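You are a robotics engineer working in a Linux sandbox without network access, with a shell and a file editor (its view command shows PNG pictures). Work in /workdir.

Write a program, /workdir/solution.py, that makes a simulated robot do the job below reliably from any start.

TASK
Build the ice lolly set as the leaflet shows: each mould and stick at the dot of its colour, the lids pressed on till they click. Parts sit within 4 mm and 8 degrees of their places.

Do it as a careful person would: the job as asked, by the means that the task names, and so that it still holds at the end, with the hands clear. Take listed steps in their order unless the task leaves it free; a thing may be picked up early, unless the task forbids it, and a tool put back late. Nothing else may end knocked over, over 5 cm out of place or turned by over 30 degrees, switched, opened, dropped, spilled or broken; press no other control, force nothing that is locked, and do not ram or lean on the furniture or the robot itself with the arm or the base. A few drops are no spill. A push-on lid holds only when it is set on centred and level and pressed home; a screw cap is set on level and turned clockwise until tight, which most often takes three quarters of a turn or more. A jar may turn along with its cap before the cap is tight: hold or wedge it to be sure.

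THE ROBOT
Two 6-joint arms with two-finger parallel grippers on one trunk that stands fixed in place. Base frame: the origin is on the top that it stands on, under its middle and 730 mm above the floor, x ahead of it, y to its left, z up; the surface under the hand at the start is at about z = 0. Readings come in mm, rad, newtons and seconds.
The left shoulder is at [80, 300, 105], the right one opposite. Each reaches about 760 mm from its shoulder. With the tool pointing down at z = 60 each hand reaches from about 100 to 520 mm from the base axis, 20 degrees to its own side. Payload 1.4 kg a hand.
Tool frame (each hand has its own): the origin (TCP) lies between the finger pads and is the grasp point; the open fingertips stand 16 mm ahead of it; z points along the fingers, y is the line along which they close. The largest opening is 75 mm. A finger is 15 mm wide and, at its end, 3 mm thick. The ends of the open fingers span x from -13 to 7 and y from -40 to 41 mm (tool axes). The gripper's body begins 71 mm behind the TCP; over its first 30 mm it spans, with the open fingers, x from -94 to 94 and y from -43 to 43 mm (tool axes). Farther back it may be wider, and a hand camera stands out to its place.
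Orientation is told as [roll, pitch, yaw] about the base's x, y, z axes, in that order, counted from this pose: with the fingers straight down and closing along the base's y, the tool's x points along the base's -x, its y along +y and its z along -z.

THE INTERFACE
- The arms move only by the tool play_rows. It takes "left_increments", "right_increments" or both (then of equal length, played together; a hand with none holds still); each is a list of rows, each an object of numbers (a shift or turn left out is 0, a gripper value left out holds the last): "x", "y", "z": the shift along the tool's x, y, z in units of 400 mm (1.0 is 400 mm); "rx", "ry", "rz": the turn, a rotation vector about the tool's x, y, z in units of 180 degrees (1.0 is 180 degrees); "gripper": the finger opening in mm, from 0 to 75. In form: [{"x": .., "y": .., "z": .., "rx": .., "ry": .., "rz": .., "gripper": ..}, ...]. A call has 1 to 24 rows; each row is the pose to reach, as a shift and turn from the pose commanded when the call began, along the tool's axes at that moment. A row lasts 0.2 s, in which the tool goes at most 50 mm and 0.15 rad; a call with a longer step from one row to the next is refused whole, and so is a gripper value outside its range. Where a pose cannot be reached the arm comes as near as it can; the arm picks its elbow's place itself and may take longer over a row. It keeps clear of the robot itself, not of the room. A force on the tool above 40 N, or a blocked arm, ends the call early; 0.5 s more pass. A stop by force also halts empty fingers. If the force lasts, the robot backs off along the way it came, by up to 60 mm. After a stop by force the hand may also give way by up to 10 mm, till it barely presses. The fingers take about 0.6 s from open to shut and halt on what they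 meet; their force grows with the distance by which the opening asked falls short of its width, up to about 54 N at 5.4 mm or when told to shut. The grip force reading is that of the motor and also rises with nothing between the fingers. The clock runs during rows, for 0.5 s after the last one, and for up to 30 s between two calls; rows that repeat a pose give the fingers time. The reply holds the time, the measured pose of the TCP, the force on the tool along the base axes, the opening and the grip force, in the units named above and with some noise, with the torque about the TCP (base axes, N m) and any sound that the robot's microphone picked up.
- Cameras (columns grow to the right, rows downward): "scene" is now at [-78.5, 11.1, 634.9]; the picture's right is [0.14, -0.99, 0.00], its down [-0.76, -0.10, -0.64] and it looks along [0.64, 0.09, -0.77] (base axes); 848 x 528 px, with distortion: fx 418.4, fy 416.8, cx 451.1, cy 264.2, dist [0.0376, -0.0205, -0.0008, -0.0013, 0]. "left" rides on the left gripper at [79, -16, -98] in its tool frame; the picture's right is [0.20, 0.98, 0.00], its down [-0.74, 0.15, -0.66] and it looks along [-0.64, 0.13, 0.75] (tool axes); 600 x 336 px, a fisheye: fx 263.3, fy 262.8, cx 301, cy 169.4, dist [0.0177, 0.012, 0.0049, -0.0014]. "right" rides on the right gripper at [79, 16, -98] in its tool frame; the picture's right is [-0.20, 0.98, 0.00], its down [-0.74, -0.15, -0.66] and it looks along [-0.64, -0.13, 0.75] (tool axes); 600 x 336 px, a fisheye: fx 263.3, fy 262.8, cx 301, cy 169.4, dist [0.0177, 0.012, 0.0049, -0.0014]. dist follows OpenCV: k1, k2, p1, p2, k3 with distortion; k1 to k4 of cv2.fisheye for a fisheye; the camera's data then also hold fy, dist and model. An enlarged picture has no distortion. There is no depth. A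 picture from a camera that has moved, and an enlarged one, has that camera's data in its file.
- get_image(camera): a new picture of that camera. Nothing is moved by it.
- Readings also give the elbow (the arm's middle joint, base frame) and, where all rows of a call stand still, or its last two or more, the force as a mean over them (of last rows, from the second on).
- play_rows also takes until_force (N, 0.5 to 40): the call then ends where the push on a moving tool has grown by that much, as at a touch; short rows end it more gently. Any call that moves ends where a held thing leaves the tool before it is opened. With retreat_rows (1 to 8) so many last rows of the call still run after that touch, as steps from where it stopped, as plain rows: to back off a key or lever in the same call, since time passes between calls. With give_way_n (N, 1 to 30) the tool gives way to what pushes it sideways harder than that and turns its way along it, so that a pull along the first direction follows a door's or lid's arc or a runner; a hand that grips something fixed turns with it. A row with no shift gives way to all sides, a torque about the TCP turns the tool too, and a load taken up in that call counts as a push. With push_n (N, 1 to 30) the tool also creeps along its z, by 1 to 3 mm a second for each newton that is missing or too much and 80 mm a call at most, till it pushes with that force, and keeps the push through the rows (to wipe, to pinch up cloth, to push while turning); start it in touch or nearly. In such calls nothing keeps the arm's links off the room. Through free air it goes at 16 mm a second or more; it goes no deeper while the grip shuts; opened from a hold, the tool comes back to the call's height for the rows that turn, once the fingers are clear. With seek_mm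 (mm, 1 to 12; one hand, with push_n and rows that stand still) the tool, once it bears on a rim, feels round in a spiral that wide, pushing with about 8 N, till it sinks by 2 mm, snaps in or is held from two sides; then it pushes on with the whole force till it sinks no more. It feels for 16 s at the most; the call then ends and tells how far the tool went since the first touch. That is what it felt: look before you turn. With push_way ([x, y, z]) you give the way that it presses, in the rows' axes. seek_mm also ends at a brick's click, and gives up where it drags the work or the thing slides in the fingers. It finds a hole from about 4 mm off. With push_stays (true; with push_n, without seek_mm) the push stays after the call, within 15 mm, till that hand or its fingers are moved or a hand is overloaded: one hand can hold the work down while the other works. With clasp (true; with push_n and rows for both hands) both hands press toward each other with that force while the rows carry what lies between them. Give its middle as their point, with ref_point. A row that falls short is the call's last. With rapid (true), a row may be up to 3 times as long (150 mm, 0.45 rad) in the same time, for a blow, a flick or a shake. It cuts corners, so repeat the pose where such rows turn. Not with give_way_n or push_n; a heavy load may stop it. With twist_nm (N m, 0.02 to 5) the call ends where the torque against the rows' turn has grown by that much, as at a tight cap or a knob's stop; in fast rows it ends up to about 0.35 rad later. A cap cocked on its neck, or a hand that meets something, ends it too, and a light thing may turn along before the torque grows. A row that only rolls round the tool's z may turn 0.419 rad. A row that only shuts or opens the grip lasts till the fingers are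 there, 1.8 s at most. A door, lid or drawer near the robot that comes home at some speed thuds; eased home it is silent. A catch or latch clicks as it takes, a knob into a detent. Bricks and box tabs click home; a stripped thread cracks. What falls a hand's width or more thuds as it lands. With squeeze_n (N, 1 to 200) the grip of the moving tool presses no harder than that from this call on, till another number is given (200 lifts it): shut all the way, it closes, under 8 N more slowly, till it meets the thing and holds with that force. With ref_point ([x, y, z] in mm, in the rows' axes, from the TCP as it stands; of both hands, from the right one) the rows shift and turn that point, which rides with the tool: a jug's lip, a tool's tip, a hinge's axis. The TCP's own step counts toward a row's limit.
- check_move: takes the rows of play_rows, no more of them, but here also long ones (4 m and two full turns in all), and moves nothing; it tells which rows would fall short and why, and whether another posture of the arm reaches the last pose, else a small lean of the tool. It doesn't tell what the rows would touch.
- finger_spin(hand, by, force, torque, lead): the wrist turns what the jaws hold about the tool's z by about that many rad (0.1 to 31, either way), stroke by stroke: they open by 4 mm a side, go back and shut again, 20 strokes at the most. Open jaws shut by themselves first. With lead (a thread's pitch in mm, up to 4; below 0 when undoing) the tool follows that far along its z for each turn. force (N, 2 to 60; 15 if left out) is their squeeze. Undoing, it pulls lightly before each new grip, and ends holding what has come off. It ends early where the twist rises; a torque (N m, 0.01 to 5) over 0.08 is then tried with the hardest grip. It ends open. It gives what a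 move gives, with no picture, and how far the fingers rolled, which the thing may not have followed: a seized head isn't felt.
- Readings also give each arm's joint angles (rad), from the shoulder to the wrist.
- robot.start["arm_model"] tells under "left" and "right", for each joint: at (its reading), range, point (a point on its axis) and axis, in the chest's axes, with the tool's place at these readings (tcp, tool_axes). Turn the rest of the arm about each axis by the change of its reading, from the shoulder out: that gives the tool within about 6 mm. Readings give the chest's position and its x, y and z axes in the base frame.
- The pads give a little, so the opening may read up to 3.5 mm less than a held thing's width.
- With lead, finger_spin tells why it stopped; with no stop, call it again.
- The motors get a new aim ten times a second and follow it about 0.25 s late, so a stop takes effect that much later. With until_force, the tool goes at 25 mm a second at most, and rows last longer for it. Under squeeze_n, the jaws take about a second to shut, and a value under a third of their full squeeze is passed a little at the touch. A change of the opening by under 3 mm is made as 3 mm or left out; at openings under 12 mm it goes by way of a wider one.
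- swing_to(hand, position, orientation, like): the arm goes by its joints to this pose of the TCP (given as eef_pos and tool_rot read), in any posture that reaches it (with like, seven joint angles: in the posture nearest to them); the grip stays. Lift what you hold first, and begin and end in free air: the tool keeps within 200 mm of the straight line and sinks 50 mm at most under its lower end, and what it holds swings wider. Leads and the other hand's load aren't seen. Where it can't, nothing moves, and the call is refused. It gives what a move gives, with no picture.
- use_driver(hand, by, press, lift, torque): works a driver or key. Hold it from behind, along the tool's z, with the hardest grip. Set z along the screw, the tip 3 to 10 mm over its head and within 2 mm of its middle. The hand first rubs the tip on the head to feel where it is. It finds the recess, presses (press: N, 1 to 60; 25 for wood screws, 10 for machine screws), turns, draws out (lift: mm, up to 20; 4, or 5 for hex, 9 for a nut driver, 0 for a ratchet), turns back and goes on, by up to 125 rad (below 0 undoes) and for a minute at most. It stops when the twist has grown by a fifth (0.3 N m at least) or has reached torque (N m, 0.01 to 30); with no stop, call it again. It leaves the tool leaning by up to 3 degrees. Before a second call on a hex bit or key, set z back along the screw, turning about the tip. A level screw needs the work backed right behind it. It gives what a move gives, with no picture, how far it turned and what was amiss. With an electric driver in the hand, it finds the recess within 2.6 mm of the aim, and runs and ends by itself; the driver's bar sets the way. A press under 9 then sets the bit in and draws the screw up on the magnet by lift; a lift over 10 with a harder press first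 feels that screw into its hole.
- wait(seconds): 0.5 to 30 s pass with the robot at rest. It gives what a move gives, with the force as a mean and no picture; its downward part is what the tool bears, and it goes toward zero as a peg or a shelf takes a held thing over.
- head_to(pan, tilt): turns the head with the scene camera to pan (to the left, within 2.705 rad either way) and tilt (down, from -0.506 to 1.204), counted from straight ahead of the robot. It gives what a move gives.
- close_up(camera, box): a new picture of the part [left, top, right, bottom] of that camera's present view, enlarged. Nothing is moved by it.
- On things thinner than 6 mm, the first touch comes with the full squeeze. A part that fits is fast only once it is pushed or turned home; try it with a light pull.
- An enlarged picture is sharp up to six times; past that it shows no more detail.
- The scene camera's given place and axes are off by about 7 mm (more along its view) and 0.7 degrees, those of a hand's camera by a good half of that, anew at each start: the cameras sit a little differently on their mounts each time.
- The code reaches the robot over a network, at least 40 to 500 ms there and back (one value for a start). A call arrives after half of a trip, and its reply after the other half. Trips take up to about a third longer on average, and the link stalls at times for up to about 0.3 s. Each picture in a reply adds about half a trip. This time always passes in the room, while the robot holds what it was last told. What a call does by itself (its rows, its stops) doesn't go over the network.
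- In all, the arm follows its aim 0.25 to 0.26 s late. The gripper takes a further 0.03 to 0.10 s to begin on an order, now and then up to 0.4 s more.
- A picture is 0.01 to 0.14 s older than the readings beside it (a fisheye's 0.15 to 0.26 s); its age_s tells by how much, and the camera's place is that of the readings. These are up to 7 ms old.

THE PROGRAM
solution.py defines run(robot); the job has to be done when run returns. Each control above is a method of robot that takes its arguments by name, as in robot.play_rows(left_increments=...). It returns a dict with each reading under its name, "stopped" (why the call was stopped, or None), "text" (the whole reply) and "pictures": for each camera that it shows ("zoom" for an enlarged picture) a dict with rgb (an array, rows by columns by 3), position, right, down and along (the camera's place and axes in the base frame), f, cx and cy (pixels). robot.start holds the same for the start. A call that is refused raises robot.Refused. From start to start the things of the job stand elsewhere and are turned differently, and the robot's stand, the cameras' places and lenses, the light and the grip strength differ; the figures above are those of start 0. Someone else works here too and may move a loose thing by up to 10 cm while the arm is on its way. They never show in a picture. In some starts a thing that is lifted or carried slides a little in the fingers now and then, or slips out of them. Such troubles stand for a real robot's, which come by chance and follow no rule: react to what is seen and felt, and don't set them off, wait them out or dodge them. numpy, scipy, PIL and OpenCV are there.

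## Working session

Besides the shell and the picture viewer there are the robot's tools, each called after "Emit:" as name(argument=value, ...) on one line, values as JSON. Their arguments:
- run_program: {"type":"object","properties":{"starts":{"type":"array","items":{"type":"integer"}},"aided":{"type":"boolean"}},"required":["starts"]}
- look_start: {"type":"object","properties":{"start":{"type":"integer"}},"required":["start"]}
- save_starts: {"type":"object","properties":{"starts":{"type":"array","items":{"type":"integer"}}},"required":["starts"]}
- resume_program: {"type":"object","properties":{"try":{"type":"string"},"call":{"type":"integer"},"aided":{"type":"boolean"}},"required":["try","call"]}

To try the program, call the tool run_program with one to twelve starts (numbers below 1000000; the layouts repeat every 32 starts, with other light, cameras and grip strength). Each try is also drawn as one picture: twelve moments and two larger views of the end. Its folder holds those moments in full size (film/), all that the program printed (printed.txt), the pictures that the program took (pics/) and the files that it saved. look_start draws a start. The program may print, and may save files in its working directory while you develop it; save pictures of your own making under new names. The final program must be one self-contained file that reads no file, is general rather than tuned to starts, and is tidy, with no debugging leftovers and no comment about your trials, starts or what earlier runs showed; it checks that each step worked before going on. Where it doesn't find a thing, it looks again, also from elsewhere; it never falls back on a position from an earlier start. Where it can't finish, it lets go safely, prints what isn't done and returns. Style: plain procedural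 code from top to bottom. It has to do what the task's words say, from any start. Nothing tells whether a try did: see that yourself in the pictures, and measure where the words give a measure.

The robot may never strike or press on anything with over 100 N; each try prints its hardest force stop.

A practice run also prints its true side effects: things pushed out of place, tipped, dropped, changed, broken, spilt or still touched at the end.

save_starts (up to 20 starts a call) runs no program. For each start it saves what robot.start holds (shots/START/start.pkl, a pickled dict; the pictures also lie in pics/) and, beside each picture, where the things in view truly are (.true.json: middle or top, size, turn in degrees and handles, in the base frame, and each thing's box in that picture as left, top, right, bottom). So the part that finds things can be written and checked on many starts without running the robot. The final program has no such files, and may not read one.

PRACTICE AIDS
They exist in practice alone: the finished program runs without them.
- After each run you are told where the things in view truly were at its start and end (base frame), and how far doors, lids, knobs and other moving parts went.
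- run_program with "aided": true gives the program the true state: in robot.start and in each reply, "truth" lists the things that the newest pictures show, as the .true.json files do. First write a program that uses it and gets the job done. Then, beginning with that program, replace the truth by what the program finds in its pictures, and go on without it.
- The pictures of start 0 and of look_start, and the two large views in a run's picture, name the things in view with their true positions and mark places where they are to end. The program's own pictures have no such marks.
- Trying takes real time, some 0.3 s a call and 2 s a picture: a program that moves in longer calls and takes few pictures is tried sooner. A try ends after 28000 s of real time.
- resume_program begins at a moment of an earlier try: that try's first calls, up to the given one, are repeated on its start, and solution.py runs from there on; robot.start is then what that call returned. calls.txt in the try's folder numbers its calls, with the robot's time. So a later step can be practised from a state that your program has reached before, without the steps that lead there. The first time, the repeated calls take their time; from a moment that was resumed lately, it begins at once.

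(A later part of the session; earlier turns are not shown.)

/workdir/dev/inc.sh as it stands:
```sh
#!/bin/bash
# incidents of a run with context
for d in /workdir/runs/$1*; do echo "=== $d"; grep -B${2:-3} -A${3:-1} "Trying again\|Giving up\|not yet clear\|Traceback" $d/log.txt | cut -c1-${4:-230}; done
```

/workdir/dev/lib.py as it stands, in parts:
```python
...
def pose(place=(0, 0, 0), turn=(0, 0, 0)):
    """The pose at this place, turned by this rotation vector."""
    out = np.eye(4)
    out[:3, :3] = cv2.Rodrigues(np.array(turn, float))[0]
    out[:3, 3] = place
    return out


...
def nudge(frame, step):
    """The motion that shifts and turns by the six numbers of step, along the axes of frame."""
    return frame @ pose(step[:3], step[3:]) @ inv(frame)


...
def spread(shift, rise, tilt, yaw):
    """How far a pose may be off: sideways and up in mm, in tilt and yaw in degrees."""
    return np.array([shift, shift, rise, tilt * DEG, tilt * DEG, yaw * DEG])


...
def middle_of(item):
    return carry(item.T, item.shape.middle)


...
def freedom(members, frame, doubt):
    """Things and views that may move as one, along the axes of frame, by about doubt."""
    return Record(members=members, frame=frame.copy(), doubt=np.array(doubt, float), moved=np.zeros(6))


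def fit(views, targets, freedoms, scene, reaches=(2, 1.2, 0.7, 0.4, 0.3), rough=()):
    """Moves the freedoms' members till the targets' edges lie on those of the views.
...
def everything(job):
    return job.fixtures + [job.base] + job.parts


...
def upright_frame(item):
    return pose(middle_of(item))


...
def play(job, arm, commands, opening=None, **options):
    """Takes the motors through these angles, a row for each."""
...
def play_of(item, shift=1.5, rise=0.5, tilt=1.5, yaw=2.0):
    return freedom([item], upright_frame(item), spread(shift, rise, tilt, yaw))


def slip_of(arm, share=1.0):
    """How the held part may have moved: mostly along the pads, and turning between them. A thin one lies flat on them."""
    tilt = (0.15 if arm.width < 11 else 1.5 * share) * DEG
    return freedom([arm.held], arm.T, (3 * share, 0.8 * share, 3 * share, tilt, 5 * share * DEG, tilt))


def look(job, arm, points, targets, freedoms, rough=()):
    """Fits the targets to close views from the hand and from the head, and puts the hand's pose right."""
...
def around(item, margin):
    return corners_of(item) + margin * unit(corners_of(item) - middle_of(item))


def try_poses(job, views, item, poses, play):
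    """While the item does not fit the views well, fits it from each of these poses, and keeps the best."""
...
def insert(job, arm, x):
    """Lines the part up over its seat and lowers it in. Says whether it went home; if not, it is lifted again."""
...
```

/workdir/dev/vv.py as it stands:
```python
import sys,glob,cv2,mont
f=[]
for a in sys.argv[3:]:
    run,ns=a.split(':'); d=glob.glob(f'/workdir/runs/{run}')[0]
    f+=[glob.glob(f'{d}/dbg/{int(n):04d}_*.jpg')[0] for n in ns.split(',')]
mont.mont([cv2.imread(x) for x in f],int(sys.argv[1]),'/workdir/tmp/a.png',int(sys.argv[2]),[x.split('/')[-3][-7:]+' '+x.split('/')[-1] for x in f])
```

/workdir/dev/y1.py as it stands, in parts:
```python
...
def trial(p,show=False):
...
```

View /workdir/tmp/a.png

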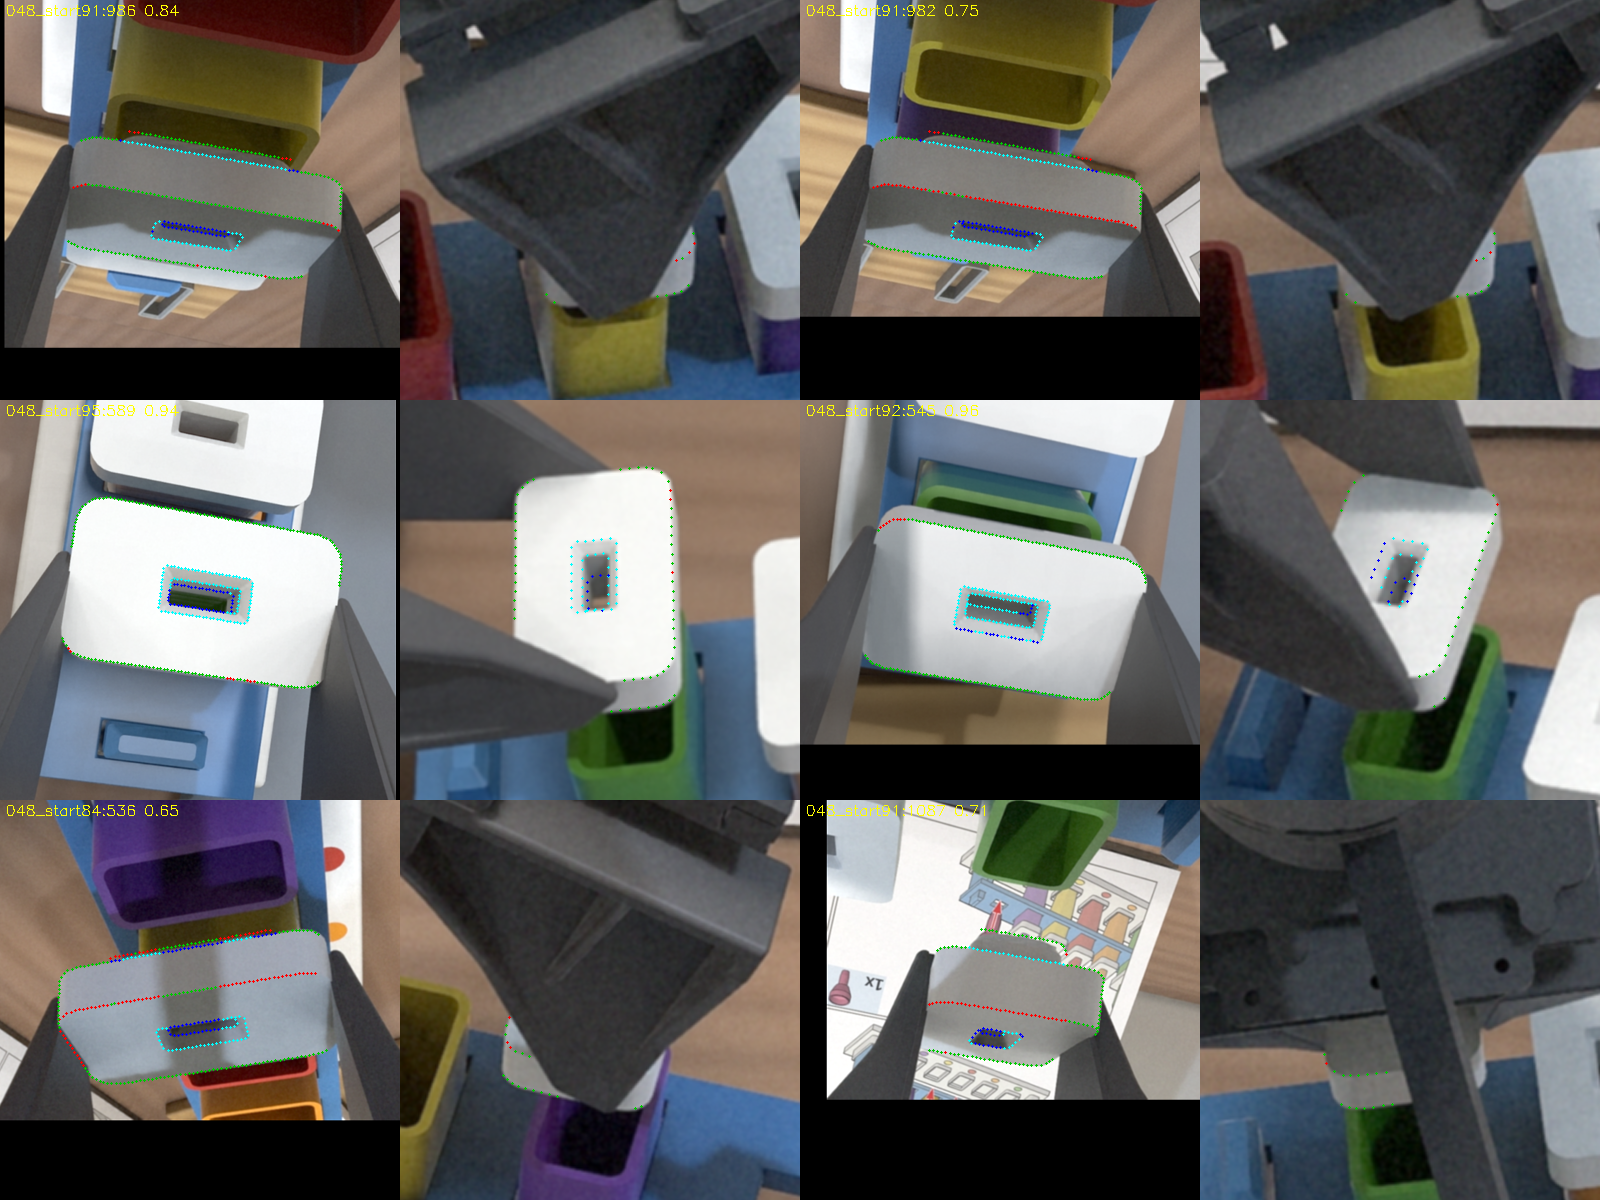

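```bash
cd /workdir; grep -n "0\.7, 0\.4, 0\.3\|fit(" src/*.py | cut -c1-210
```

```text
src/p4_vision.py:210:def fit(views, targets, freedoms, scene, reaches=(2, 1.2, 0.7, 0.4, 0.3), rough=()):
src/p5_survey.py:121:        fit([view], [base] + marks, [freedom([base] + marks, base.T, spread(20, 0.01, 0.002, 3)),
src/p5_survey.py:122:                                     freedom([view], told, spread(5, 6, 0.5, 0.5))], [], (3, 2, 1.5, 1, 0.7, 0.4, 0.3))
src/p5_survey.py:154:            fit([view], [leaflet], [freedom([leaflet], T, (2, 30, 1, 0.003, 0.1, 0.01))], [], (4, 2), (25, 15, 8))
src/p5_survey.py:217:        fit([view], [tray], [freedom([tray], tray.T, spread(8, 0.01, 0.002, 4))], scene, (4, 3, 2, 1.2, 0.7, 0.4), (8, 5))
src/p5_survey.py:308:        fit(views, [other], [freedom([other], upright_frame(other), spread(2, 2, 4, 4))], [s for s in scene if s is not item])
src/p5_survey.py:324:            fit([view], [item], [freedom([item], upright_frame(item), spread(15, 8 + tilt, tilt, 12))], known,
src/p5_survey.py:329:            fit([view], [level], [freedom([level], upright_frame(level), spread(6, 6, 1, 5))], known, (3, 2, 1.2, 0.7, 0.4))
src/p6_motion.py:233:    def misfit(x):
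src/p6_motion.py:239:    misfit(least_squares(misfit, np.zeros(18), x_scale=doubt, loss="soft_l1", f_scale=2).x)
src/p6_motion.py:257:        fit([view], [job.base] + dots, [freedom([view], job.base.T, spread(8, 15, 3, 3))], everything(job),
src/p8_work.py:22:    fit(views, targets, freedoms + [freedom(riders, arm.T, doubt), freedom(views[1:], arm.T, spread(0.5, 0.5, 0.02, 0.02))],
src/p8_work.py:23:        everything(job), (3, 2, 1.2, 0.7, 0.4, 0.3), rough)
src/p8_work.py:46:                fit(views, [item], [play()], everything(job), (3, 2, 2, 1.2, 0.7, 0.4, 0.3), rough)
src/p8_work.py:176:    fit([view], marks, [freedom(stand + dots, job.base.T, spread(8, 0.01, 0.002, 3))], everything(job),
src/p8_work.py:177:        (4, 3, 2, 1.2, 0.7, 0.4, 0.3))
src/p8_work.py:437:            fit([view], [item], [play_of(item, 2, 2, 3, 3)], everything(job), (3, 2, 1.2, 0.7, 0.4, 0.3))
```

```bash
cd /workdir; cat src/p5*.py
```

```text
# ---------------------------------------------------------------- finding things

WANTED = ({"blue": ["deck", "frame", "frame"]} | {colour: ["mould", "stick"] for colour in LOLLIES}
          | {"pink": ["filler"], "white": ["lid"] * 5})


def loose_parts(job):
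    return [item for item in job.parts if item.seat is None]


def forget(job, item):
    job.parts = [other for other in job.parts if other is not item]


def everything(job):
    return job.fixtures + [job.base] + job.parts


def outlines(view, item):
    """The convex pieces of the item's silhouette."""
    lumps = [carry(inv(view.T) @ item.T, lump) for lump in item.shape.lumps]
    return [cv2.convexHull(project(view, lump).astype(np.float32))[:, 0] for lump in lumps if lump[:, 2].min() > 10]


def painted(pieces, size, scale=1.0, corner=0):
    canvas = np.zeros(size, np.uint8)
    for piece in pieces:
        cv2.fillConvexPoly(canvas, np.int32(16 * np.clip((piece + 0.5) * scale - 0.5 - corner, -9999, 9999)), 1, shift=4)
    return canvas


def covered(view, things, size, scale=1.0):
    return painted([piece for item in things for piece in outlines(view, item)], size, scale)


def evidence(view, colour, known, place, grain=1.6):
    """A map with pixels of about grain mm: 1 where the colour shows and no known thing explains it,
    -1 where it does not show, 0 where something may hide it. Also the map's scale."""
    scale = min(1.0, 1 / (grain * pixels_per_mm(view, place)))
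    image = cv2.resize(view.image, None, fx=scale, fy=scale, interpolation=cv2.INTER_AREA)
    own = likeness(image, colour)
    if colour == "white":
        window = np.ones((int(45 * scale * pixels_per_mm(view, place)) | 1,) * 2)
        own = np.clip((own - np.maximum(cv2.morphologyEx(own, cv2.MORPH_OPEN, window), 0.4)) / 0.25, 0, 1)
    hidden = covered(view, [item for item in known if item.colour] + view.robot, own.shape, scale)
    alike = [item for item in known if item.colour == colour] + view.robot * (colour == "white")
    explained = cv2.dilate(covered(view, alike, own.shape, scale), np.ones((3, 3)))
    other = np.max([likeness(image, name) for name in COLOURS if name != colour], 0)
    against = (1 - own) * (1 - np.maximum(0.9 * hidden, 0.6 * other))
    return ((own - against) * (1 - explained)).astype(np.float32), scale


def blobs(view, mask, height, least, most=np.inf):
    """The mask's patches of a fitting area (mm2), the largest first: each as its middle and corners at this height."""
    _, _, stats, middles = cv2.connectedComponentsWithStats(mask.astype(np.uint8))
    found = []
    for (left, top, width, rows, area), middle in zip(stats[1:], middles[1:]):
        if area >= 4:
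            points = at_height(view, np.vstack([middle, (left, top) + np.mgrid[:2, :2].reshape(2, 4).T * (width, rows)]), height)
            found.append((area / pixels_per_mm(view, points[0]) ** 2, points))
    return [points for area, points in sorted(found, key=lambda pair: -pair[0]) if least < area < most]


def dots_in(view):
    """The colours and places of small patches that have white all round them."""
    spots = [(colour, points[0]) for colour in LOLLIES
             for points in blobs(view, likeness(view.image, colour, pale=True) > 0.42, PLATE, 8, 260)]
    return [(colour, place) for colour, place in spots
            if likeness(colours_at(view, pixels(view, circle(PLATE, 19, place))[None]), "white", pale=True).mean() > 0.75]


def row_of_dots(view):
    """The colours and places of five dots in an even row, or None."""
    spots = dots_in(view)
    places = np.array([place for _, place in spots]).reshape(-1, 3)
    rows = []
    for first, last in zip(*np.nonzero(np.abs(norm(places[:, None] - places, axis=2) - 160) < 35)):
        gaps = norm(np.linspace(places[first], places[last], 5)[:, None] - places, axis=2)
        colours = [spots[k][0] for k in gaps.argmin(1)]
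        if len(set(colours)) == 5 and gaps.min(1).max() < 5:
            rows.append((gaps.min(1).max(), colours, places[gaps.argmin(1)]))
    return min(rows, key=lambda row: row[0])[1:] if rows else None


def base_under(places):
    """The pose of the base whose dots, from the first seat to the last, lie at these places."""
    T = pose(places.mean(0), Z * heading(places[-1] - places[0]))
    return T @ pose((-np.mean(SEATS), -DOT_ROW, -PLATE))


def dots_on(base, colours):
    return [thing("dot", colour, base.T @ pose((x, DOT_ROW, PLATE + 0.1))) for colour, x in zip(colours, SEATS)]


def base_by_dots(job, view):
    """The pose of the base by three or more of its dots, or None."""
    spots = [(job.dots.index(colour), place) for colour, place in dots_in(view)]
    trials = []
    for a, first in spots:
        for b, last in spots:
            if b - a >= 2 and abs(norm(last - first) / (SEATS[b] - SEATS[a]) - 1) < 0.25:
                row = first + np.outer(np.arange(5) - a, last - first) / (b - a)
                found = {k for k, place in spots if norm(row[k] - place) < 4}
                distance, angle = gap_between(base_under(row), job.base.T)
                if len(found) >= 3 and distance < 150 and angle < 1:
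                    trials.append((len(found) - distance / 100, base_under(row)))
    return max(trials, key=lambda trial: trial[0])[1] if trials else None


def find_base(job):
    """Finds the base and the order of its dots; as it lies level on the table, it puts the scene camera right."""
    wide = wide_view(job, "scene")
    found = row_of_dots(wide)
    if found is None:
        return False
    view = close_view(job, "scene", carry(base_under(found[1]), square(0, 345, 170, (-20, DOT_ROW))))
    told, trials = view.T, []
    for way in (1, -1):
        base, view.T = thing("base", "white", base_under(found[1][::way])), told
        marks = dots_on(base, found[0][::way])
        fit([view], [base] + marks, [freedom([base] + marks, base.T, spread(20, 0.01, 0.002, 3)),
                                     freedom([view], told, spread(5, 6, 0.5, 0.5))], [], (3, 2, 1.5, 1, 0.7, 0.4, 0.3))
        trials.append((base.support, found[0][::way], base, view.T))
    _, job.dots, job.base, job.scene_T = max(trials, key=lambda trial: trial[0])
    job.scene_mount = job.scene_mount @ inv(told) @ job.scene_T
    return job.base.match > 0.4


def find_room(job, view):
    """The walls and the leaflet, from the line along which the table's wood ends."""
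    hue, saturation, _ = np.moveaxis(cv2.cvtColor(view.image, cv2.COLOR_RGB2HSV), -1, 0)
    wood = ((np.abs(hue - 25) < 22) & (saturation > 0.24)).astype(np.uint8)
    wood = cv2.morphologyEx(wood, cv2.MORPH_OPEN, np.ones((9, 5)))
    columns = np.flatnonzero(wood.any(0))
    rows = wood.argmax(0)[columns]
    free = covered(view, view.robot, wood.shape)[rows, columns] == 0
    feet = at_height(view, np.c_[columns, rows - 0.5][free], 0)
    feet = rest = feet[norm(feet, axis=1) < 1100]
    ways = spin(Z, np.arange(-120, 120, 0.25) * DEG)[:, :3, 0]
    while len(rest) > 40:
        votes = np.array([np.bincount((np.clip(rest @ way, 0, 1200) / 3).astype(int), minlength=401) for way in ways])
        votes = (votes[:, 1:] + votes[:, :-1])[:, 100:]
        k, step = np.unravel_index(votes.argmax(), votes.shape)
        if votes.max() < 30:
            break
        beyond = rest @ ways[k] - 3 * (step + 101)
        line, rest = rest[np.abs(beyond) <= 3.01], rest[np.abs(beyond) > 12]
        T = pose(line.mean(0), Z * heading(ways[k]))
        if (carry(inv(T), feet)[:, 0] > 60).sum() < 25:
            job.room.append(thing("wall", T=T))
        else:
            middle = np.percentile(carry(inv(T), line)[:, 1], (3, 97)).mean()
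            leaflet = thing("leaflet", "white", T @ pose(Y * middle, Y * 30 * DEG))
            fit([view], [leaflet], [freedom([leaflet], T, (2, 30, 1, 0.003, 0.1, 0.01))], [], (4, 2), (25, 15, 8))
            if leaflet.match > 0.3:
                job.fixtures.append(leaflet)


def bring_down(view, item, level):
    """Slides the item along the camera's line of sight till it stands at this level."""
    ray = unit(middle_of(item) - view.T[:3, 3])
    item.T = pose(ray * (level - corners_of(item)[:, 2].min()) / min(ray[2], -0.3)) @ item.T


def level_under(job, item):
    """The height of the table, or of the tray, under the item."""
    for tray in job.fixtures:
        off = carry(inv(tray.T), middle_of(item)) - tray.shape.middle
        if tray.kind.endswith("tray") and (np.abs(off) < tray.shape.half)[:2].all():
            return tray.T[2, 3] if tray.kind.startswith(item.kind) else TRAY
    return 0


def lean_of(item):
    """The turn that would bring the item to the nearest of the ways in which it can rest."""
    ups = np.array([(rest @ same)[2, :3] for rest in KINDS[item.kind].rests for same in KINDS[item.kind].same])
    return np.cross(item.T[:3, :3] @ ups[(ups @ item.T[2, :3]).argmax()], Z)


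def levelled(item):
    return nudge(upright_frame(item), np.r_[0, 0, 0, lean_of(item)]) @ item.T


def put_at_rest(job, item):
    """A loose part that very nearly rests in one of its usual ways is taken to do so exactly."""
    if norm(lean_of(item)) < 7 * DEG and abs(corners_of(item)[:, 2].min() - level_under(job, item)) < 5:
        item.T = levelled(item)
        item.T = raised(item.T, level_under(job, item) - corners_of(item)[:, 2].min())


def put_on_its_level(job, view, item):
    """Sets an item that lies low on a tray if the line of sight meets one, else on the table."""
    if corners_of(item)[:, 2].min() < 34:
        bring_down(view, item, TRAY)
        bring_down(view, item, level_under(job, item))
        put_at_rest(job, item)


def in_holder(item):
    return item.kind == "stick" and item.T[2, 2] > 0.95 and item.T[2, 3] < 3 * TRAY


def find_stick_tray(job):
    """Finds this tray by its grey holders, which the sticks lead to, and squares the sticks to it; says whether it could."""
    sticks = sorted(filter(in_holder, loose_parts(job)), key=lambda stick: stick.T[0, 3])
    before = [tray for tray in job.fixtures if tray.kind == "stick tray"]
    starts, scene = [tray.T for tray in before], [item for item in everything(job) if item.kind != "stick tray"]
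    if sticks:
        first, last = middle_of(sticks[0]), middle_of(sticks[-1])
        along = last - first if len(sticks) > 1 else sticks[0].T[:3, 0] * sticks[0].T[0, 0]
        starts += list(pose((*first[:2], TRAY), Z * heading(along)) @ slide(X, HOLDER_PITCH * np.arange(len(sticks) - 3, 3)))
    if not starts:
        return False
    trials = [thing("stick tray", "grey", T) for T in starts]
    view = close_view(job, "scene", np.vstack([corners_of(tray) for tray in trials]))
    for tray in trials:
        fit([view], [tray], [freedom([tray], tray.T, spread(8, 0.01, 0.002, 4))], scene, (4, 3, 2, 1.2, 0.7, 0.4), (8, 5))
    tray = max(trials, key=lambda tray: tray.support - gap_between(tray.T, starts[0])[0])
    if plain_to_see(tray) or not before:
        job.fixtures = [item for item in job.fixtures if item.kind != "stick tray"] + [tray]
        for stick in sticks:
            stick.T = tray.T @ slide(X, HOLDER_PITCH * round(carry(inv(tray.T), middle_of(stick))[0] / HOLDER_PITCH))
    return plain_to_see(tray)


def find_trays(job, view):
    """Puts the trays where the things on them show them to be, and these things on their level."""
    for item in job.parts:
        if in_holder(item):
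            bring_down(view, item, TRAY)
        if item.kind == "deck":
            bring_down(view, item, RAILS)
            yaw = (heading(item.T[:3, 0]) + np.pi / 2) % np.pi - np.pi / 2
            job.fixtures.append(thing("deck tray", T=pose((*middle_of(item)[:2], RAILS), Z * yaw)))
    find_stick_tray(job)
    for item in job.parts:
        put_on_its_level(job, view, item)


def resting(kind, colour, rest, yaw, place):
    """A thing that rests this way on a level face, its middle above this place."""
    item = thing(kind, colour, spin(Z, yaw) @ rest)
    item.T = pose(place - (*middle_of(item)[:2], corners_of(item)[:, 2].min())) @ item.T
    item.sunk = KINDS[kind].sunk if rest[2, 2] > 0.999 else -1
    return item


def guesses(view, colour, kinds, known, place, floor, leans):
    """Things of these kinds that might rest or lean near the place, each where its silhouette explains most."""
    weights, scale = evidence(view, colour, known, place)
    weights = np.pad(weights, 30)
    found = []
    for kind in kinds:
        for rest in [lean @ rest for lean in leans for rest in KINDS[kind].rests]:
            trials = []
            for yaw in np.linspace(0, 2 * np.pi, 96 if kind == "deck" else 24, endpoint=False):
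                item = resting(kind, colour, rest, yaw, Z * floor)
                height = middle_of(item)[2]
                item.T = pose(at_height(view, pixels(view, place), height) - Z * height) @ item.T
                pieces = outlines(view, item)
                if not pieces:
                    continue
                corner = np.floor(np.vstack(pieces).min(0) * scale) - 1
                size = np.int32(np.vstack(pieces).max(0) * scale - corner)[::-1] + 2
                if (size > weights.shape).any():
                    continue
                scores = cv2.matchTemplate(weights, np.float32(painted(pieces, size, scale, corner)), cv2.TM_CCORR)
                _, score, _, best = cv2.minMaxLoc(scores)
                moved = pixels(view, middle_of(item)) + (best - corner - 30) / scale
                item.T = pose(at_height(view, moved, height) - middle_of(item)) @ item.T
                trials.append((score, item))
            trials.sort(key=lambda trial: -trial[0])
            for score, item in trials:
                if not any(alike_poses(kind, item.T, other.T, 12, 22 * DEG) for _, other in found if other.kind == kind):
                    found.append((score, item))
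    found.sort(key=lambda trial: -trial[0])
    return [item for score, item in found[:8] if score > max(0.7 * found[0][0], 25)]


def alike_poses(kind, A, B, distance, angle):
    """Whether a thing of this kind would look much the same at both poses."""
    middle, same = SHAPES[kind].middle, np.array(KINDS[kind].same)
    cosine = (np.einsum("ab,kab->k", (inv(B) @ A)[:3, :3], same[:, :3, :3]).max() - 1) / 2
    return norm(carry(A, middle) - carry(B, middle)) < distance and cosine > np.cos(angle)


def nearest_pose(item, T):
    """Of the poses in which the item looks as at T, the one that is least turned from its own."""
    return min(T @ KINDS[item.kind].same, key=lambda other: gap_between(other, item.T)[1])


def upright_frame(item):
    return pose(middle_of(item))


def colour_share(view, item, scene):
    """How much of the item's body shows its colour, where the view shows enough of it to tell."""
    points = carry(inv(view.T), balls_of(item)[item.shape.balls[:, 2] > item.sunk, :3])
    uv = project(view, points)
    uv = uv[in_picture(view, uv) & ~behind(view, points, [other for other in scene + view.robot if other is not item])]
    return likeness(colours_at(view, uv[None]), item.colour, pale=True).mean() if len(uv) > len(points) / 2 else 0.9


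def check_side(views, item, scene):
    """A lid looks much the same from both sides: turns it over where that fits clearly better."""
    if item.kind == "lid":
        other = thing("lid", "white", item.T @ pose(Z * 21, X * np.pi))
        fit(views, [other], [freedom([other], upright_frame(other), spread(2, 2, 4, 4))], [s for s in scene if s is not item])
        if other.support > 1.1 * abs(item.support):
            item.T, item.match, item.seen, item.support = other.T, other.match, other.seen, other.support


def surely_seen(item):
    return item.match > 0.83 or item.support > 6 * item.shape.radius


def identify(job, view, colour, kinds, place, surely=False):
    """The thing of one of these kinds that the view shows near the place, or None. Most likely it rests level."""
    known, found = everything(job), []
    leans = [spin(axis, angle * DEG) for axis in (X, Y) for angle in (-16, 16)]
    for floor, ways, tilt in [(5, [UPRIGHT], 3), (5, leans, 15), (60, [UPRIGHT], 20)][:1 if surely else 3]:
        trials = guesses(view, colour, kinds, known, place, floor, ways)
        for item in trials:
            fit([view], [item], [freedom([item], upright_frame(item), spread(15, 8 + tilt, tilt, 12))], known,
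                (2, 1.2, 0.7, 0.4), (8, 5, 3))
        for best in sorted(trials, key=lambda item: -item.support)[:2]:
            level = thing(best.kind, colour, levelled(best))
            level.sunk = best.sunk
            fit([view], [level], [freedom([level], upright_frame(level), spread(6, 6, 1, 5))], known, (3, 2, 1.2, 0.7, 0.4))
            found += [item for item in (best, level) if (surely_seen(item) if surely else item.match > 0.65)
                      and item.seen > 1.8 * item.shape.radius and corners_of(item)[:, 2].min() > -20]
        if not trials or any(surely_seen(item) or tilt > 10 for item in found):
            break
    return max(found, default=None, key=lambda item: item.support * colour_share(view, item, known) ** 4
               * (1.25 if norm(lean_of(item)) < 5 * DEG else 1))


def missing(job, colour):
    kinds = list(WANTED[colour])
    for item in job.parts:
        if item.colour == colour:
            kinds.remove(item.kind)
    return kinds


def forget_the_gone(job):
    """Forgets each loose part whose colour no longer shows where it lay."""
    view = wide_view(job, "scene")
    for item in loose_parts(job):
        if colour_share(view, item, everything(job)) < 0.3:
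            forget(job, item)


def on_table(job, place):
    """Whether the place is within the arms' reach and this side of the walls and the leaflet."""
    solid = [item for item in job.room + job.fixtures if item.kind in ("wall", "leaflet")]
    return norm(np.abs(place[:2]) - (60, 300)) < 750 and clearance(np.r_[place, 0][None], solid) > -25


def survey(job, camera):
    """Looks for the parts that are not yet known: first for the plain ones, as these hide others."""
    wide, zooms = wide_view(job, camera), []
    middle = at_height(wide, np.array(wide.image.shape[1::-1]) / 2, 0)
    for surely, colour in product((True, False, False), WANTED):
        tried = []
        while missing(job, colour):
            weights, _ = evidence(wide, colour, everything(job), middle, grain=0.01)
            patches = [points for points in blobs(wide, weights > 0.3, 25, 90, 30000) if on_table(job, points[0])
                       and all(norm(points[0] - place) > 10 for place in tried)]
            if not patches or len(tried) > 5:
                break
            place = patches[0][0]
            around = patches[0][1:] + 22 * unit(patches[0][1:] - place)
            view = next((zoom for zoom in zooms if in_picture(zoom, pixels(zoom, around)).all()), None)
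            if view is None:
                view = close_view(job, camera, around)
                zooms.append(view)
            item = identify(job, view, colour, sorted(set(missing(job, colour))), place, surely)
            if item is None:
                tried.append(place)
            else:
                check_side([view], item, everything(job))
                put_on_its_level(job, view, item)
                job.parts.append(item)
```

```bash
cd /workdir; python - <<'E'
import sys; sys.path.insert(0,'dev')
def rep(f,a,b):
    p=[x for x in __import__('glob').glob('src/'+f+'*')][0]; s=open(p).read(); assert s.count(a)==1,(s.count(a),a); open(p,'w').write(s.replace(a,b))
rep('p4','''def fit(views, targets, freedoms, scene, reaches=(2, 1.2, 0.7, 0.4, 0.3), rough=()):''','''def fit(views, targets, freedoms, scene, reaches=(3, 2, 1.2, 0.7, 0.4, 0.3), rough=()):''')
rep('p5','''        fit(views, [other], [freedom([other], upright_frame(other), spread(2, 2, 4, 4))], [s for s in scene if s is not item])''',
'''        fit(views, [other], [play_of(other, 2, 2, 4, 4)], [s for s in scene if s is not item], (2, 1.2, 0.7, 0.4, 0.3))''')
rep('p5','''            fit([view], [item], [freedom([item], upright_frame(item), spread(15, 8 + tilt, tilt, 12))], known,
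                (2, 1.2, 0.7, 0.4), (8, 5, 3))''','''            fit([view], [item], [play_of(item, 15, 8 + tilt, tilt, 12)], known, (2, 1.2, 0.7, 0.4), (8, 5, 3))''')
rep('p5','''[freedom([level], upright_frame(level), spread(6, 6, 1, 5))]''','''[play_of(level, 6, 6, 1, 5)]''')
rep('p5','''def upright_frame(item):
    return pose(middle_of(item))
''','''def play_of(item, shift, rise, tilt, yaw):
    return freedom([item], pose(middle_of(item)), spread(shift, rise, tilt, yaw))
''')
rep('p5','nudge(upright_frame(item), np.r_','nudge(pose(middle_of(item)), np.r_')
rep('p8','''def play_of(item, shift=1.5, rise=0.5, tilt=1.5, yaw=2.0):
    return freedom([item], upright_frame(item), spread(shift, rise, tilt, yaw))


''','')
rep('p8','''    fit(views, targets, freedoms + [freedom(riders, arm.T, doubt), freedom(views[1:], arm.T, spread(0.5, 0.5, 0.02, 0.02))],
        everything(job), (3, 2, 1.2, 0.7, 0.4, 0.3), rough)
''','''    cameras = [freedom(riders, arm.T, doubt), freedom(views[1:], arm.T, spread(0.5, 0.5, 0.02, 0.02))]
    fit(views, targets, freedoms + cameras, everything(job), rough=rough)
''')
rep('p8',''', everything(job), (3, 2, 1.2, 0.7, 0.4, 0.3))
            if plain''',''', everything(job))
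            if plain''')
rep('p8','''    for rough in ((), (9, 6, 4)):
        for T in poses:
            if best[1] < 0.78:
                item.T = T
                fit(views, [item], [play()], everything(job), (3, 2, 2, 1.2, 0.7, 0.4, 0.3), rough)
                best = max(best, (item.support, item.match, item.seen, item.T), key=lambda trial: trial[0])
''','''    for (reaches, rough), T in product([((), ()), ((3, 2, 2, 1.2), ()), ((3, 2, 2, 1.2), (9, 6, 4))], poses):
        if best[1] < 0.78:
            item.T = T
            fit(views, [item], [play()], everything(job), reaches + (0.7, 0.4, 0.3), rough)
            best = max(best, (item.support, item.match, item.seen, item.T), key=lambda trial: trial[0])
''')
rep('p8','''    look(job, arm, np.vstack([around(item, 6), mouth]), [item, job.base] + marks, freedoms)
''','''    expected = arm.grasp
    views = look(job, arm, np.vstack([around(item, 6), mouth]), [item, job.base] + marks, freedoms)
    try_poses(job, views, item, [arm.T @ expected], lambda: slip_of(arm, 0.5))
    arm.grasp = inv(arm.T) @ item.T
''')
E
grep -n "upright_frame\|play_of(" src/*.py | cut -c1-150; cat dev/d7.py
```

```text
src/p5_survey.py:292:def play_of(item, shift, rise, tilt, yaw):
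src/p5_survey.py:308:        fit(views, [other], [play_of(other, 2, 2, 4, 4)], [s for s in scene if s is not item], (2, 1.2, 0.7, 0.4, 0.3))
src/p5_survey.py:324:            fit([view], [item], [play_of(item, 15, 8 + tilt, tilt, 12)], known, (2, 1.2, 0.7, 0.4), (8, 5, 3))
src/p5_survey.py:328:            fit([view], [level], [play_of(level, 6, 6, 1, 5)], known, (3, 2, 1.2, 0.7, 0.4))
src/p8_work.py:83:    views = look(job, arm, around(item, 12), [item], [play_of(item, 4, 0.5, 2 * loose, 4 * loose)], (5,))
src/p8_work.py:84:    try_poses(job, views, item, [expected], lambda: play_of(item, 12, 3, 10 * loose, 12 * loose))
src/p8_work.py:101:    look(job, arm, around(item, 25), [item], [play_of(item, 4, 0.5, 2, 4)])
src/p8_work.py:145:    look(job, taker, around(item, 12), [item], [play_of(item, 2, 2, 2, 2)], (4,))
src/p8_work.py:281:    views = look(job, arm, around(item, 25), marks, [play_of(item, 2, 2, 3, 3)])
src/p8_work.py:284:        try_poses(job, views, item, [raised(item.T, height) for height in (0, 8)], lambda: play_of(item, 8, 8, 10, 10))
src/p8_work.py:435:            fit([view], [item], [play_of(item, 2, 2, 3, 3)], everything(job))
from d3 import *
def runof(k): return sorted(glob.glob(f'/workdir/runs/03[1-4]_start{k+32}'))[-1]
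def replay(k):
    old=load(k); pics=sorted(glob.glob(runof(k)+'/pics/*.png')); P=[read_pic(f) for f in pics if 'scene' in f or 'zoom' in f]
    e=Emu.__new__(Emu); e.n=0; e.wide=[p for p in P if 'dist' in p][-1]
    e.tiles=[p for p in P if 'dist' not in p and np.allclose(p['along'],e.wide['along'],atol=0.01)]
    job=S.Record(robot=e,arms=old.arms,white={},lenses={},scene_mount=np.eye(4),parts=[],fixtures=[],room=old.room[:2],random=old.random,failures=0,clicks=0)
    S.find_base(job); view=S.wide_view(job,'scene'); S.find_room(job,view); S.survey(job,'scene'); S.find_trays(job,view)
    return job,old,view
if __name__=='__main__':
  for k in eval(sys.argv[1]):
    t0=time.time(); job,old,view=replay(k); tr=truth(k); b=[t for t in tr if t[0]=='base'][0]; eb=S.middle_of(job.base)-b[1]; s=''
    for t in job.parts:
        o=min((p for p in old.parts if (p.kind,p.colour)==(t.kind,t.colour)),key=lambda p:np.linalg.norm(S.middle_of(p)-S.middle_of(t)))
        c=[c for kind,c,_ in tr if kind==t.kind]; err=min((S.middle_of(t)-x-eb for x in c),key=np.linalg.norm) if c and t.kind!='lid' else np.zeros(3)
        if not S.alike_poses(t.kind,t.T,o.T,16,9*S.DEG) or np.linalg.norm(S.lean_of(t))>0.02 or (11<np.linalg.norm(err)<35 or abs(err[2])>4 and np.linalg.norm(err)<35): s+=f'\n     {say(t)} err {err} WAS {say(o)[len(o.colour+o.kind)+2:]}'
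    print(k,len(job.parts),f'{time.time()-t0:.0f}s',s,flush=True)
```

```bash
cd /workdir; grep -h "PLAN.* stick" runs/048_*/log.txt | awk '{print}' | sed -E 's/^\[([0-9]+)[^]]*\] PLAN (\w+) stick \[ *([0-9]+)[^]]*\].* x (\S+) (\w+) cost (\S+) skew [0-9]+ tilt ([0-9]+) \[.([0-9]+).*\] ?(meet)?/\2@\3>\4 \5 \6 t\7 w\8 \9/' | paste -sd'|' | sed 's/ left / L /g; s/ right / R /g' | fold -w 220; dev/inc.sh 048_start89 14 8 200 | cut -c1-210
```

```text
yellow@393>20 L 2.7 t50 w24 |purple@285>None L 3.2 t15 w24 |purple@393>60 L 2.9 t48 w24 |red@501>None L 3.5 t28 w24 |red@392>-20 L 3.0 t52 w24 |orange@338>-60 L 5.0 t27 w10 |green@446>None L 5.3 t19 w24 |green@338>-100 L
 5.0 t25 w10 |purple@276>60 L 2.9 t31 w24 |yellow@384>20 L 1.6 t35 w24 |red@492>-20 L 1.7 t32 w24 |orange@330>-60 L 1.7 t39 w24 |green@438>-100 L 1.9 t41 w24 |yellow@352>20 L 1.4 t30 w24 |purple@244>None L 2.0 t10 w24 |p
urple@352>60 L 1.4 t34 w24 |red@460>-20 L 1.5 t29 w24 |orange@298>-60 L 1.9 t25 w24 |green@406>-100 L 1.8 t36 w24 |yellow@394>20 L 1.8 t44 w24 |purple@285>None L 2.6 t13 w24 |purple@393>60 L 2.2 t48 w24 |red@501>-20 L 2.
3 t38 w24 |orange@339>-60 L 1.9 t40 w24 |green@448>-100 L 1.8 t39 w24 |yellow@395>20 L 1.5 t34 w24 |purple@286>None L 2.3 t17 w24 |purple@394>60 L 1.6 t42 w24 |purple@381>60 R 2.2 t32 w24 |red@503>-20 L 1.8 t35 w24 |oran
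ge@341>-60 L 1.7 t31 w24 |green@449>-100 L 1.8 t41 w24 |orange@333>-60 L 5.5 t29 w10 |purple@279>None L 5.5 t14 w24 |purple@332>60 L 4.7 t53 w24 |green@440>None L 5.8 t26 w24 |green@332>-100 L 5.2 t26 w10 |red@495>None L
 6.1 t23 w24 |red@333>-20 L 5.5 t28 w10 |yellow@387>None L 6.5 t21 w24 |yellow@333>20 L 5.9 t32 w10 |yellow@396>20 L 1.7 t41 w24 |purple@287>None L 2.4 t16 w24 |purple@395>60 L 1.9 t43 w24 |red@503>-20 L 2.0 t35 w24 |ora
nge@342>-60 L 1.8 t38 w24 |green@449>-100 L 1.9 t43 w24 |yellow@386>20 L 1.6 t42 w24 |purple@278>None L 2.3 t18 w24 |purple@386>60 L 1.9 t47 w24 |red@494>-20 L 1.8 t36 w24 |orange@332>-60 L 1.4 t33 w24 |green@440>-100 L 
1.5 t33 w24 |yellow@393>20 L 2.0 t49 w24 |purple@285>None L 2.3 t15 w24 |purple@393>60 L 1.9 t43 w24 |red@501>-20 L 2.6 t39 w24 |orange@339>-60 L 2.4 t44 w24 |green@447>-100 L 3.3 t54 w24 |yellow@393>20 L 1.8 t47 w24 |pu
rple@285>None L 2.7 t17 w24 |purple@393>60 L 2.3 t49 w24 |red@501>-20 L 2.3 t38 w24 |orange@339>-60 L 1.9 t34 w24 |green@447>-100 L 1.7 t40 w24 |yellow@393>20 L 2.0 t48 w24 |purple@285>None L 2.8 t14 w24 |purple@393>60 L
 2.4 t49 w24 |red@501>-20 L 3.2 t39 w24 |orange@339>-60 L 2.3 t46 w24 |green@447>-100 L 2.6 t54 w24 |yellow@342>20 L 1.2 t26 w24 |purple@234>None L 1.8 t7 w24 |purple@342>60 L 1.2 t28 w24 |red@450>-20 L 1.4 t28 w24 |oran
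ge@288>-60 L 1.5 t26 w24 |green@396>-100 L 1.3 t26 w24 
=== /workdir/runs/048_start89
[581 807s 803r]   look come_to hand [ 0.3  0.3 -0.6 -0.3 -0.3 -0.1] | [-0.1 -0.   0.1  0.1  0.1  0. ] | stick 0.85/254
[582 809s 804r]     settle (1.5, 3) x 1 z 115.9 left [-0.   0.8 -0.5] 0.2deg F [-0.7  0.9  0.4]
[583 810s 804r]     settle (1.1, 4) x 1 z 91.9 left [ 0.2 -0.2 -0.1] 0.2deg F [1.  0.3 1.1]
[584 812s 805r]     fingers 0 45 -> 22.2 40.9
[587 814s 809r]   look see_held hand [ 0.1  0.3  0.2 -0.1 -0.   0. ] | [ 0.3 -0.4 -0.8  0.1 -0.4 -0.3] | stick 0.95/230
[587 814s 810r]     route left 7 gaps 11 11 20 [-0.  -0.   1.8  1.2  0.   0. ]
[589 818s 813r]     settle (1.2, 3) x 1 z 139.6 left [-0.9  0.2 -0.2] 0.2deg F [ 2.2 -1.2  1.8]
[591 818s 815r]   look put_in_holder hand [ 0.8  0.2 -0.3 -0.5  0.   0. ] | [ 0.3 -0.1 -0.3 -0.  -0.  -0.2] [-0.1  0.  -0.   0.  -0.   0. ] | stick 0.97/258 stick tray 0.97/1661 stick 0.97/114 stick 1
[594 822s 817r]     settle (1.2, 3) x 3 z 130.4 left [ 0.3 -0.6  0.6] 0.2deg F [ 0.   1.4 -1.3]
[596 822s 819r]   look put_in_holder hand [-0.1  0.2  0.2  0.  -0.  -0.1] | [-0.2  0.   0.3 -0.1  0.1 -0.2] [ 0.1  0.  -0.   0.  -0.  -0. ] | stick 0.96/250 stick tray 0.98/1576 stick 0.94/105 stick 0
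[602 829s 823r]     settle (0.9, 7) x 6 z 127.6 left [ 0.1  0.  -0.4] 0.1deg F [-4.1  0.2 -3.1]
[604 831s 825r]     settle (1.2, 2) x 2 z 110.1 left [ -3.3   0.1 -14.9] 1.6deg F [-0.5  1.1 12.8]
[606 834s 827r]     press 4 moved [-0.   0.   0.9] high -36.7 clicks 5
[608 836s 828r]     press 8 moved [-0.2  0.   0.1] high -36.6 clicks 5
[609 837s 829r] PRINT Trying again: the purple stick does not go into the holder
[612 839s 832r]   look see_held hand [-0.2 -0.5  0.1  0.   0.  -0. ] | [-0.   0.  -0.   0.1 -0.   0.2] | stick 0.91/278
[612 839s 833r]     route left 2 gaps 20 20 20 [-0.  -0.   1.8  1.2  0.   0. ]
[615 844s 835r]     settle (1.2, 3) x 2 z 139.5 left [-0.9  0.4 -1.4] 0.2deg F [ 0.5 -1.4  0.7]
[617 844s 838r]   look put_in_holder hand [ 0.7  0.1 -0.5 -0.5  0.   0. ] | [ 0.2 -0.  -0.2 -0.1  0.  -0.2] [ 0.   0.1 -0.   0.  -0.   0. ] | stick 0.97/258 stick tray 0.98/1686 stick 0.89/114 stick 1
[618 846s 839r]     settle (1.2, 3) x 1 z 130.4 left [-0.2  1.  -1.3] 0.4deg F [4.7 0.7 1.1]
[620 846s 841r]   look put_in_holder hand [-0.   0.3  0.1 -0.1 -0.1  0. ] | [-0.1  0.   0.1 -0.   0.  -0.1] [ 0. -0. -0.  0. -0. -0.] | stick 0.96/248 stick tray 0.97/1603 stick 0.84/101 stick 0.00/0 
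[624 851s 844r]     settle (0.9, 7) x 4 z 127.5 left [-0.1  0.4  0. ] 0.1deg F [ 0.1 -0.4 -0.5]
[625 852s 845r]     settle (1.2, 2) x 1 z 110.0 left [ 0.1  0.4 -0.2] 0.1deg F [ 2.9 -0.4  2.2]
```

```bash
cd /workdir/dev; export OMP_NUM_THREADS=1 OPENBLAS_NUM_THREADS=1; python -c "import emu"; time (NOBUILD=1 python d7.py "range(0,32,2)" > ../tmp/o1.txt & NOBUILD=1 python d7.py "range(1,32,2)" > ../tmp/o2.txt; wait); cat ../tmp/o1.txt ../tmp/o2.txt | cut -c1-200 | paste -sd' ' | sed 's/      /\n   /g' | fold -w 260
```

```text
0 19 12s  2 19 13s  4 19 14s  6 19 12s  8 19 20s  10 19 11s  12 19 10s  14 19 11s  16 19 12s  18 19 11s  20 19 11s  22 19 12s
    blue deck [ 339.  -174.2   24. ] yaw 1 tilt 0 m 0.75 seen 1408 err [ 0.9  0.3 -0. ] WAS [ 338.6 -175.7   24. ] yaw -179 tilt 0 m 0.83 seen 1394 24 19 12s  26 19 11s  28 19 10s
    white lid [501.9 176.7  10.3] yaw -90 tilt 31 m 0.99 seen 169 err [0. 0. 0.] WAS [501.8 176.4  10.3] yaw -270 tilt 31 m 0.99 seen 169 30 19 10s  1 19 12s  3 19 12s  5 19 11s  7 19 15s
    white lid [223.8 224.1  10.4] yaw -12 tilt 32 m 0.99 seen 210 err [0. 0. 0.] WAS [223.8 223.8  10.4] yaw -12 tilt 32 m 0.99 seen 218 9 19 11s  11 19 12s
    white lid [514.1 165.1   8.7] yaw -263 tilt 10 m 0.98 seen 155 err [0. 0. 0.] WAS [512.  164.3   8.7] yaw -263 tilt 10 m 0.98 seen 173 13 19 10s  15 19 11s  17 19 12s  19 19 11s  21 19 12s  23 19 12s
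    white lid [490.8 160.6  10.6] yaw -103 tilt 40 m 0.96 seen 165 err [0. 0. 0.] WAS [490.7 160.2  10.6] yaw 77 tilt 40 m 0.96 seen 173 25 19 13s  27 19 13s
    purple mould [262.5 481.9  39. ] yaw -31 tilt 14 m 0.83 seen 272 err [-3.7 -1.1  1. ] WAS [273.3 498.4  19.5] yaw -200 tilt 86 m 0.74 seen 277 29 19 12s  31 19 10s
    blue deck [ 337.5 -168.    24. ] yaw -0 tilt 0 m 0.76 seen 1407 err [-1.7  0.5 -0. ] WAS [ 335.9 -169.    24. ] yaw -180 tilt 0 m 0.82 seen 1383
   white lid [193.2 277.1   8.8] yaw 5 tilt 10 m 0.98 seen 203 err [0. 0. 0.] WAS [193.3 275.6   8.8] yaw 6 tilt 11 m 0.98 seen 268
real	3m11.608s
user	6m5.571s
sys	0m10.752s
```

```bash
cd /workdir; python dev/vv.py 1 1500 048_start89:596,620 048_start84:853; grep -h -A9 "look put_in_holder" runs/048_*/log.txt | grep -A1 "settle (0.9, 7)" | grep "settle" | cut -c1-120
```

```text
[792 858s 930r]     settle (0.9, 7) x 2 z 130.1 left [ 0.2 -0.6  0.7] 0.2deg F [ 0.1  0.2 -1.8]
[793 858s 930r]     settle (1.2, 2) x 1 z 112.6 left [-0.1 -0.1  0.4] 0.1deg F [-1.2  0.2  0.9]
[860 923s 1001r]     settle (0.9, 7) x 7 z 126.1 left [ 0.9 -0.1 -0.1] 0.1deg F [-1.7  0.6 -0.8]
[862 925s 1002r]     settle (1.2, 2) x 2 z 108.6 left [-17.7   0.5 -14.8] 3.6deg F [1.4 0.  8.7]
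[882 943s 1023r]     settle (0.9, 7) x 3 z 126.3 left [-0.5 -0.6 -0.3] 0.2deg F [-0.1  0.2 -1.3]
[884 945s 1025r]     settle (1.2, 2) x 2 z 108.8 left [-7.9 -0.3 -4.2] 1.2deg F [-0.4  0.1  1. ]
[982 1070s 1168r]     settle (0.9, 7) x 2 z 123.9 left [-0.1 -0.3 -0.3] 0.2deg F [0.6 0.2 1.5]
[983 1071s 1168r]     settle (1.2, 2) x 1 z 106.4 left [ 0.9 -0.4  1. ] 0.3deg F [-0.5  0.5  0. ]
[661 760s 803r]     settle (0.9, 7) x 2 z 126.6 left [-0.   0.6 -0.7] 0.3deg F [-4.3 -1.5 -2.4]
[663 762s 805r]     settle (1.2, 2) x 2 z 109.1 left [-1.   0.5 -0.8] 0.3deg F [1.5 0.4 2. ]
[620 679s 727r]     settle (0.9, 7) x 1 z 127.5 left [ 0.8 -0.1  0.1] 0.2deg F [ 0.3  0.8 -1.1]
[621 680s 728r]     settle (1.2, 2) x 1 z 110.0 left [ 0.6  0.2 -0.4] 0.1deg F [ 0.6 -0.1  1.9]
[590 765s 733r]     settle (0.9, 7) x 1 z 128.4 left [-0.3  0.2 -0.2] 0.0deg F [ 5.5 -0.3  2. ]
[591 766s 734r]     settle (1.2, 2) x 1 z 110.9 left [0.7 0.2 2. ] 0.1deg F [ 1.8 -0.1  1.6]
[602 829s 823r]     settle (0.9, 7) x 6 z 127.6 left [ 0.1  0.  -0.4] 0.1deg F [-4.1  0.2 -3.1]
[604 831s 825r]     settle (1.2, 2) x 2 z 110.1 left [ -3.3   0.1 -14.9] 1.6deg F [-0.5  1.1 12.8]
[624 851s 844r]     settle (0.9, 7) x 4 z 127.5 left [-0.1  0.4  0. ] 0.1deg F [ 0.1 -0.4 -0.5]
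[625 852s 845r]     settle (1.2, 2) x 1 z 110.0 left [ 0.1  0.4 -0.2] 0.1deg F [ 2.9 -0.4  2.2]
[688 964s 981r]     settle (0.9, 7) x 1 z 127.6 left [-0.7  0.1 -0.3] 0.3deg F [-0.6 -1.1  0. ]
[689 965s 981r]     settle (1.2, 2) x 1 z 110.1 left [ 0.4 -0.3 -1. ] 0.1deg F [1.5 0.3 2.1]
[749 1084s 1121r]     settle (0.9, 7) x 2 z 127.8 left [ 0.   0.1 -0.4] 0.1deg F [ 2.2 -0.2  1.6]
[750 1085s 1121r]     settle (1.2, 2) x 1 z 110.3 left [-0.2  0.2  1.3] 0.2deg F [ 1.5 -0.1  3. ]
[811 1188s 1232r]     settle (0.9, 7) x 1 z 127.5 left [ 0.6  0.3 -0.6] 0.2deg F [ 0.3 -0.4  1.2]
[812 1189s 1233r]     settle (1.2, 2) x 1 z 110.0 left [ 0.1  0.5 -0.1] 0.1deg F [ 0.  -0.6  0.4]
[589 784s 743r]     settle (0.9, 7) x 1 z 128.4 left [-0.4 -0.1  0.2] 0.1deg F [ 1.8 -0.1  1.9]
[590 786s 744r]     settle (1.2, 2) x 1 z 110.9 left [ 0.2 -0.1 -0.6] 0.2deg F [ 2.3 -0.5  1.6]
[1231 1036s 1134r]     settle (0.9, 7) x 2 z 127.3 left [-0.4 -0.  -0.5] 0.1deg F [-0.2  0.1 -0.8]
[1232 1038s 1135r]     settle (1.2, 2) x 1 z 109.8 left [0.1 0.1 0. ] 0.1deg F [2.5 0.4 0.3]
[614 750s 778r]     settle (0.9, 7) x 3 z 128.8 left [-0.7 -0.3 -0.6] 0.2deg F [-1.4  0.5 -0.8]
[615 752s 779r]     settle (1.2, 2) x 1 z 111.3 left [-0.2 -0.2 -1.6] 0.1deg F [1.2 0.1 1.3]
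[803 921s 948r]     settle (0.9, 7) x 6 z 128.9 left [0.2 0.  0.5] 0.1deg F [3.9 1.6 3.1]
[804 922s 949r]     settle (1.2, 2) x 1 z 111.4 left [-0.3  0.1  0.2] 0.1deg F [1.4 0.7 1.1]
[693 717s 774r]     settle (0.9, 7) x 1 z 127.8 left [-0.4 -0.5 -0.8] 0.1deg F [2.3 0.5 1.2]
[694 718s 775r]     settle (1.2, 2) x 1 z 110.3 left [ 0. -0.  1.] 0.2deg F [2.5 0.1 2.2]
[696 736s 810r]     settle (0.9, 7) x 1 z 128.0 left [-0.5 -0.1 -1.3] 0.2deg F [-0.7  0.9  1.3]
[697 737s 811r]     settle (1.2, 2) x 1 z 110.5 left [-0.3 -0.3 -0.9] 0.2deg F [-1.6 -0.8  0.5]
```

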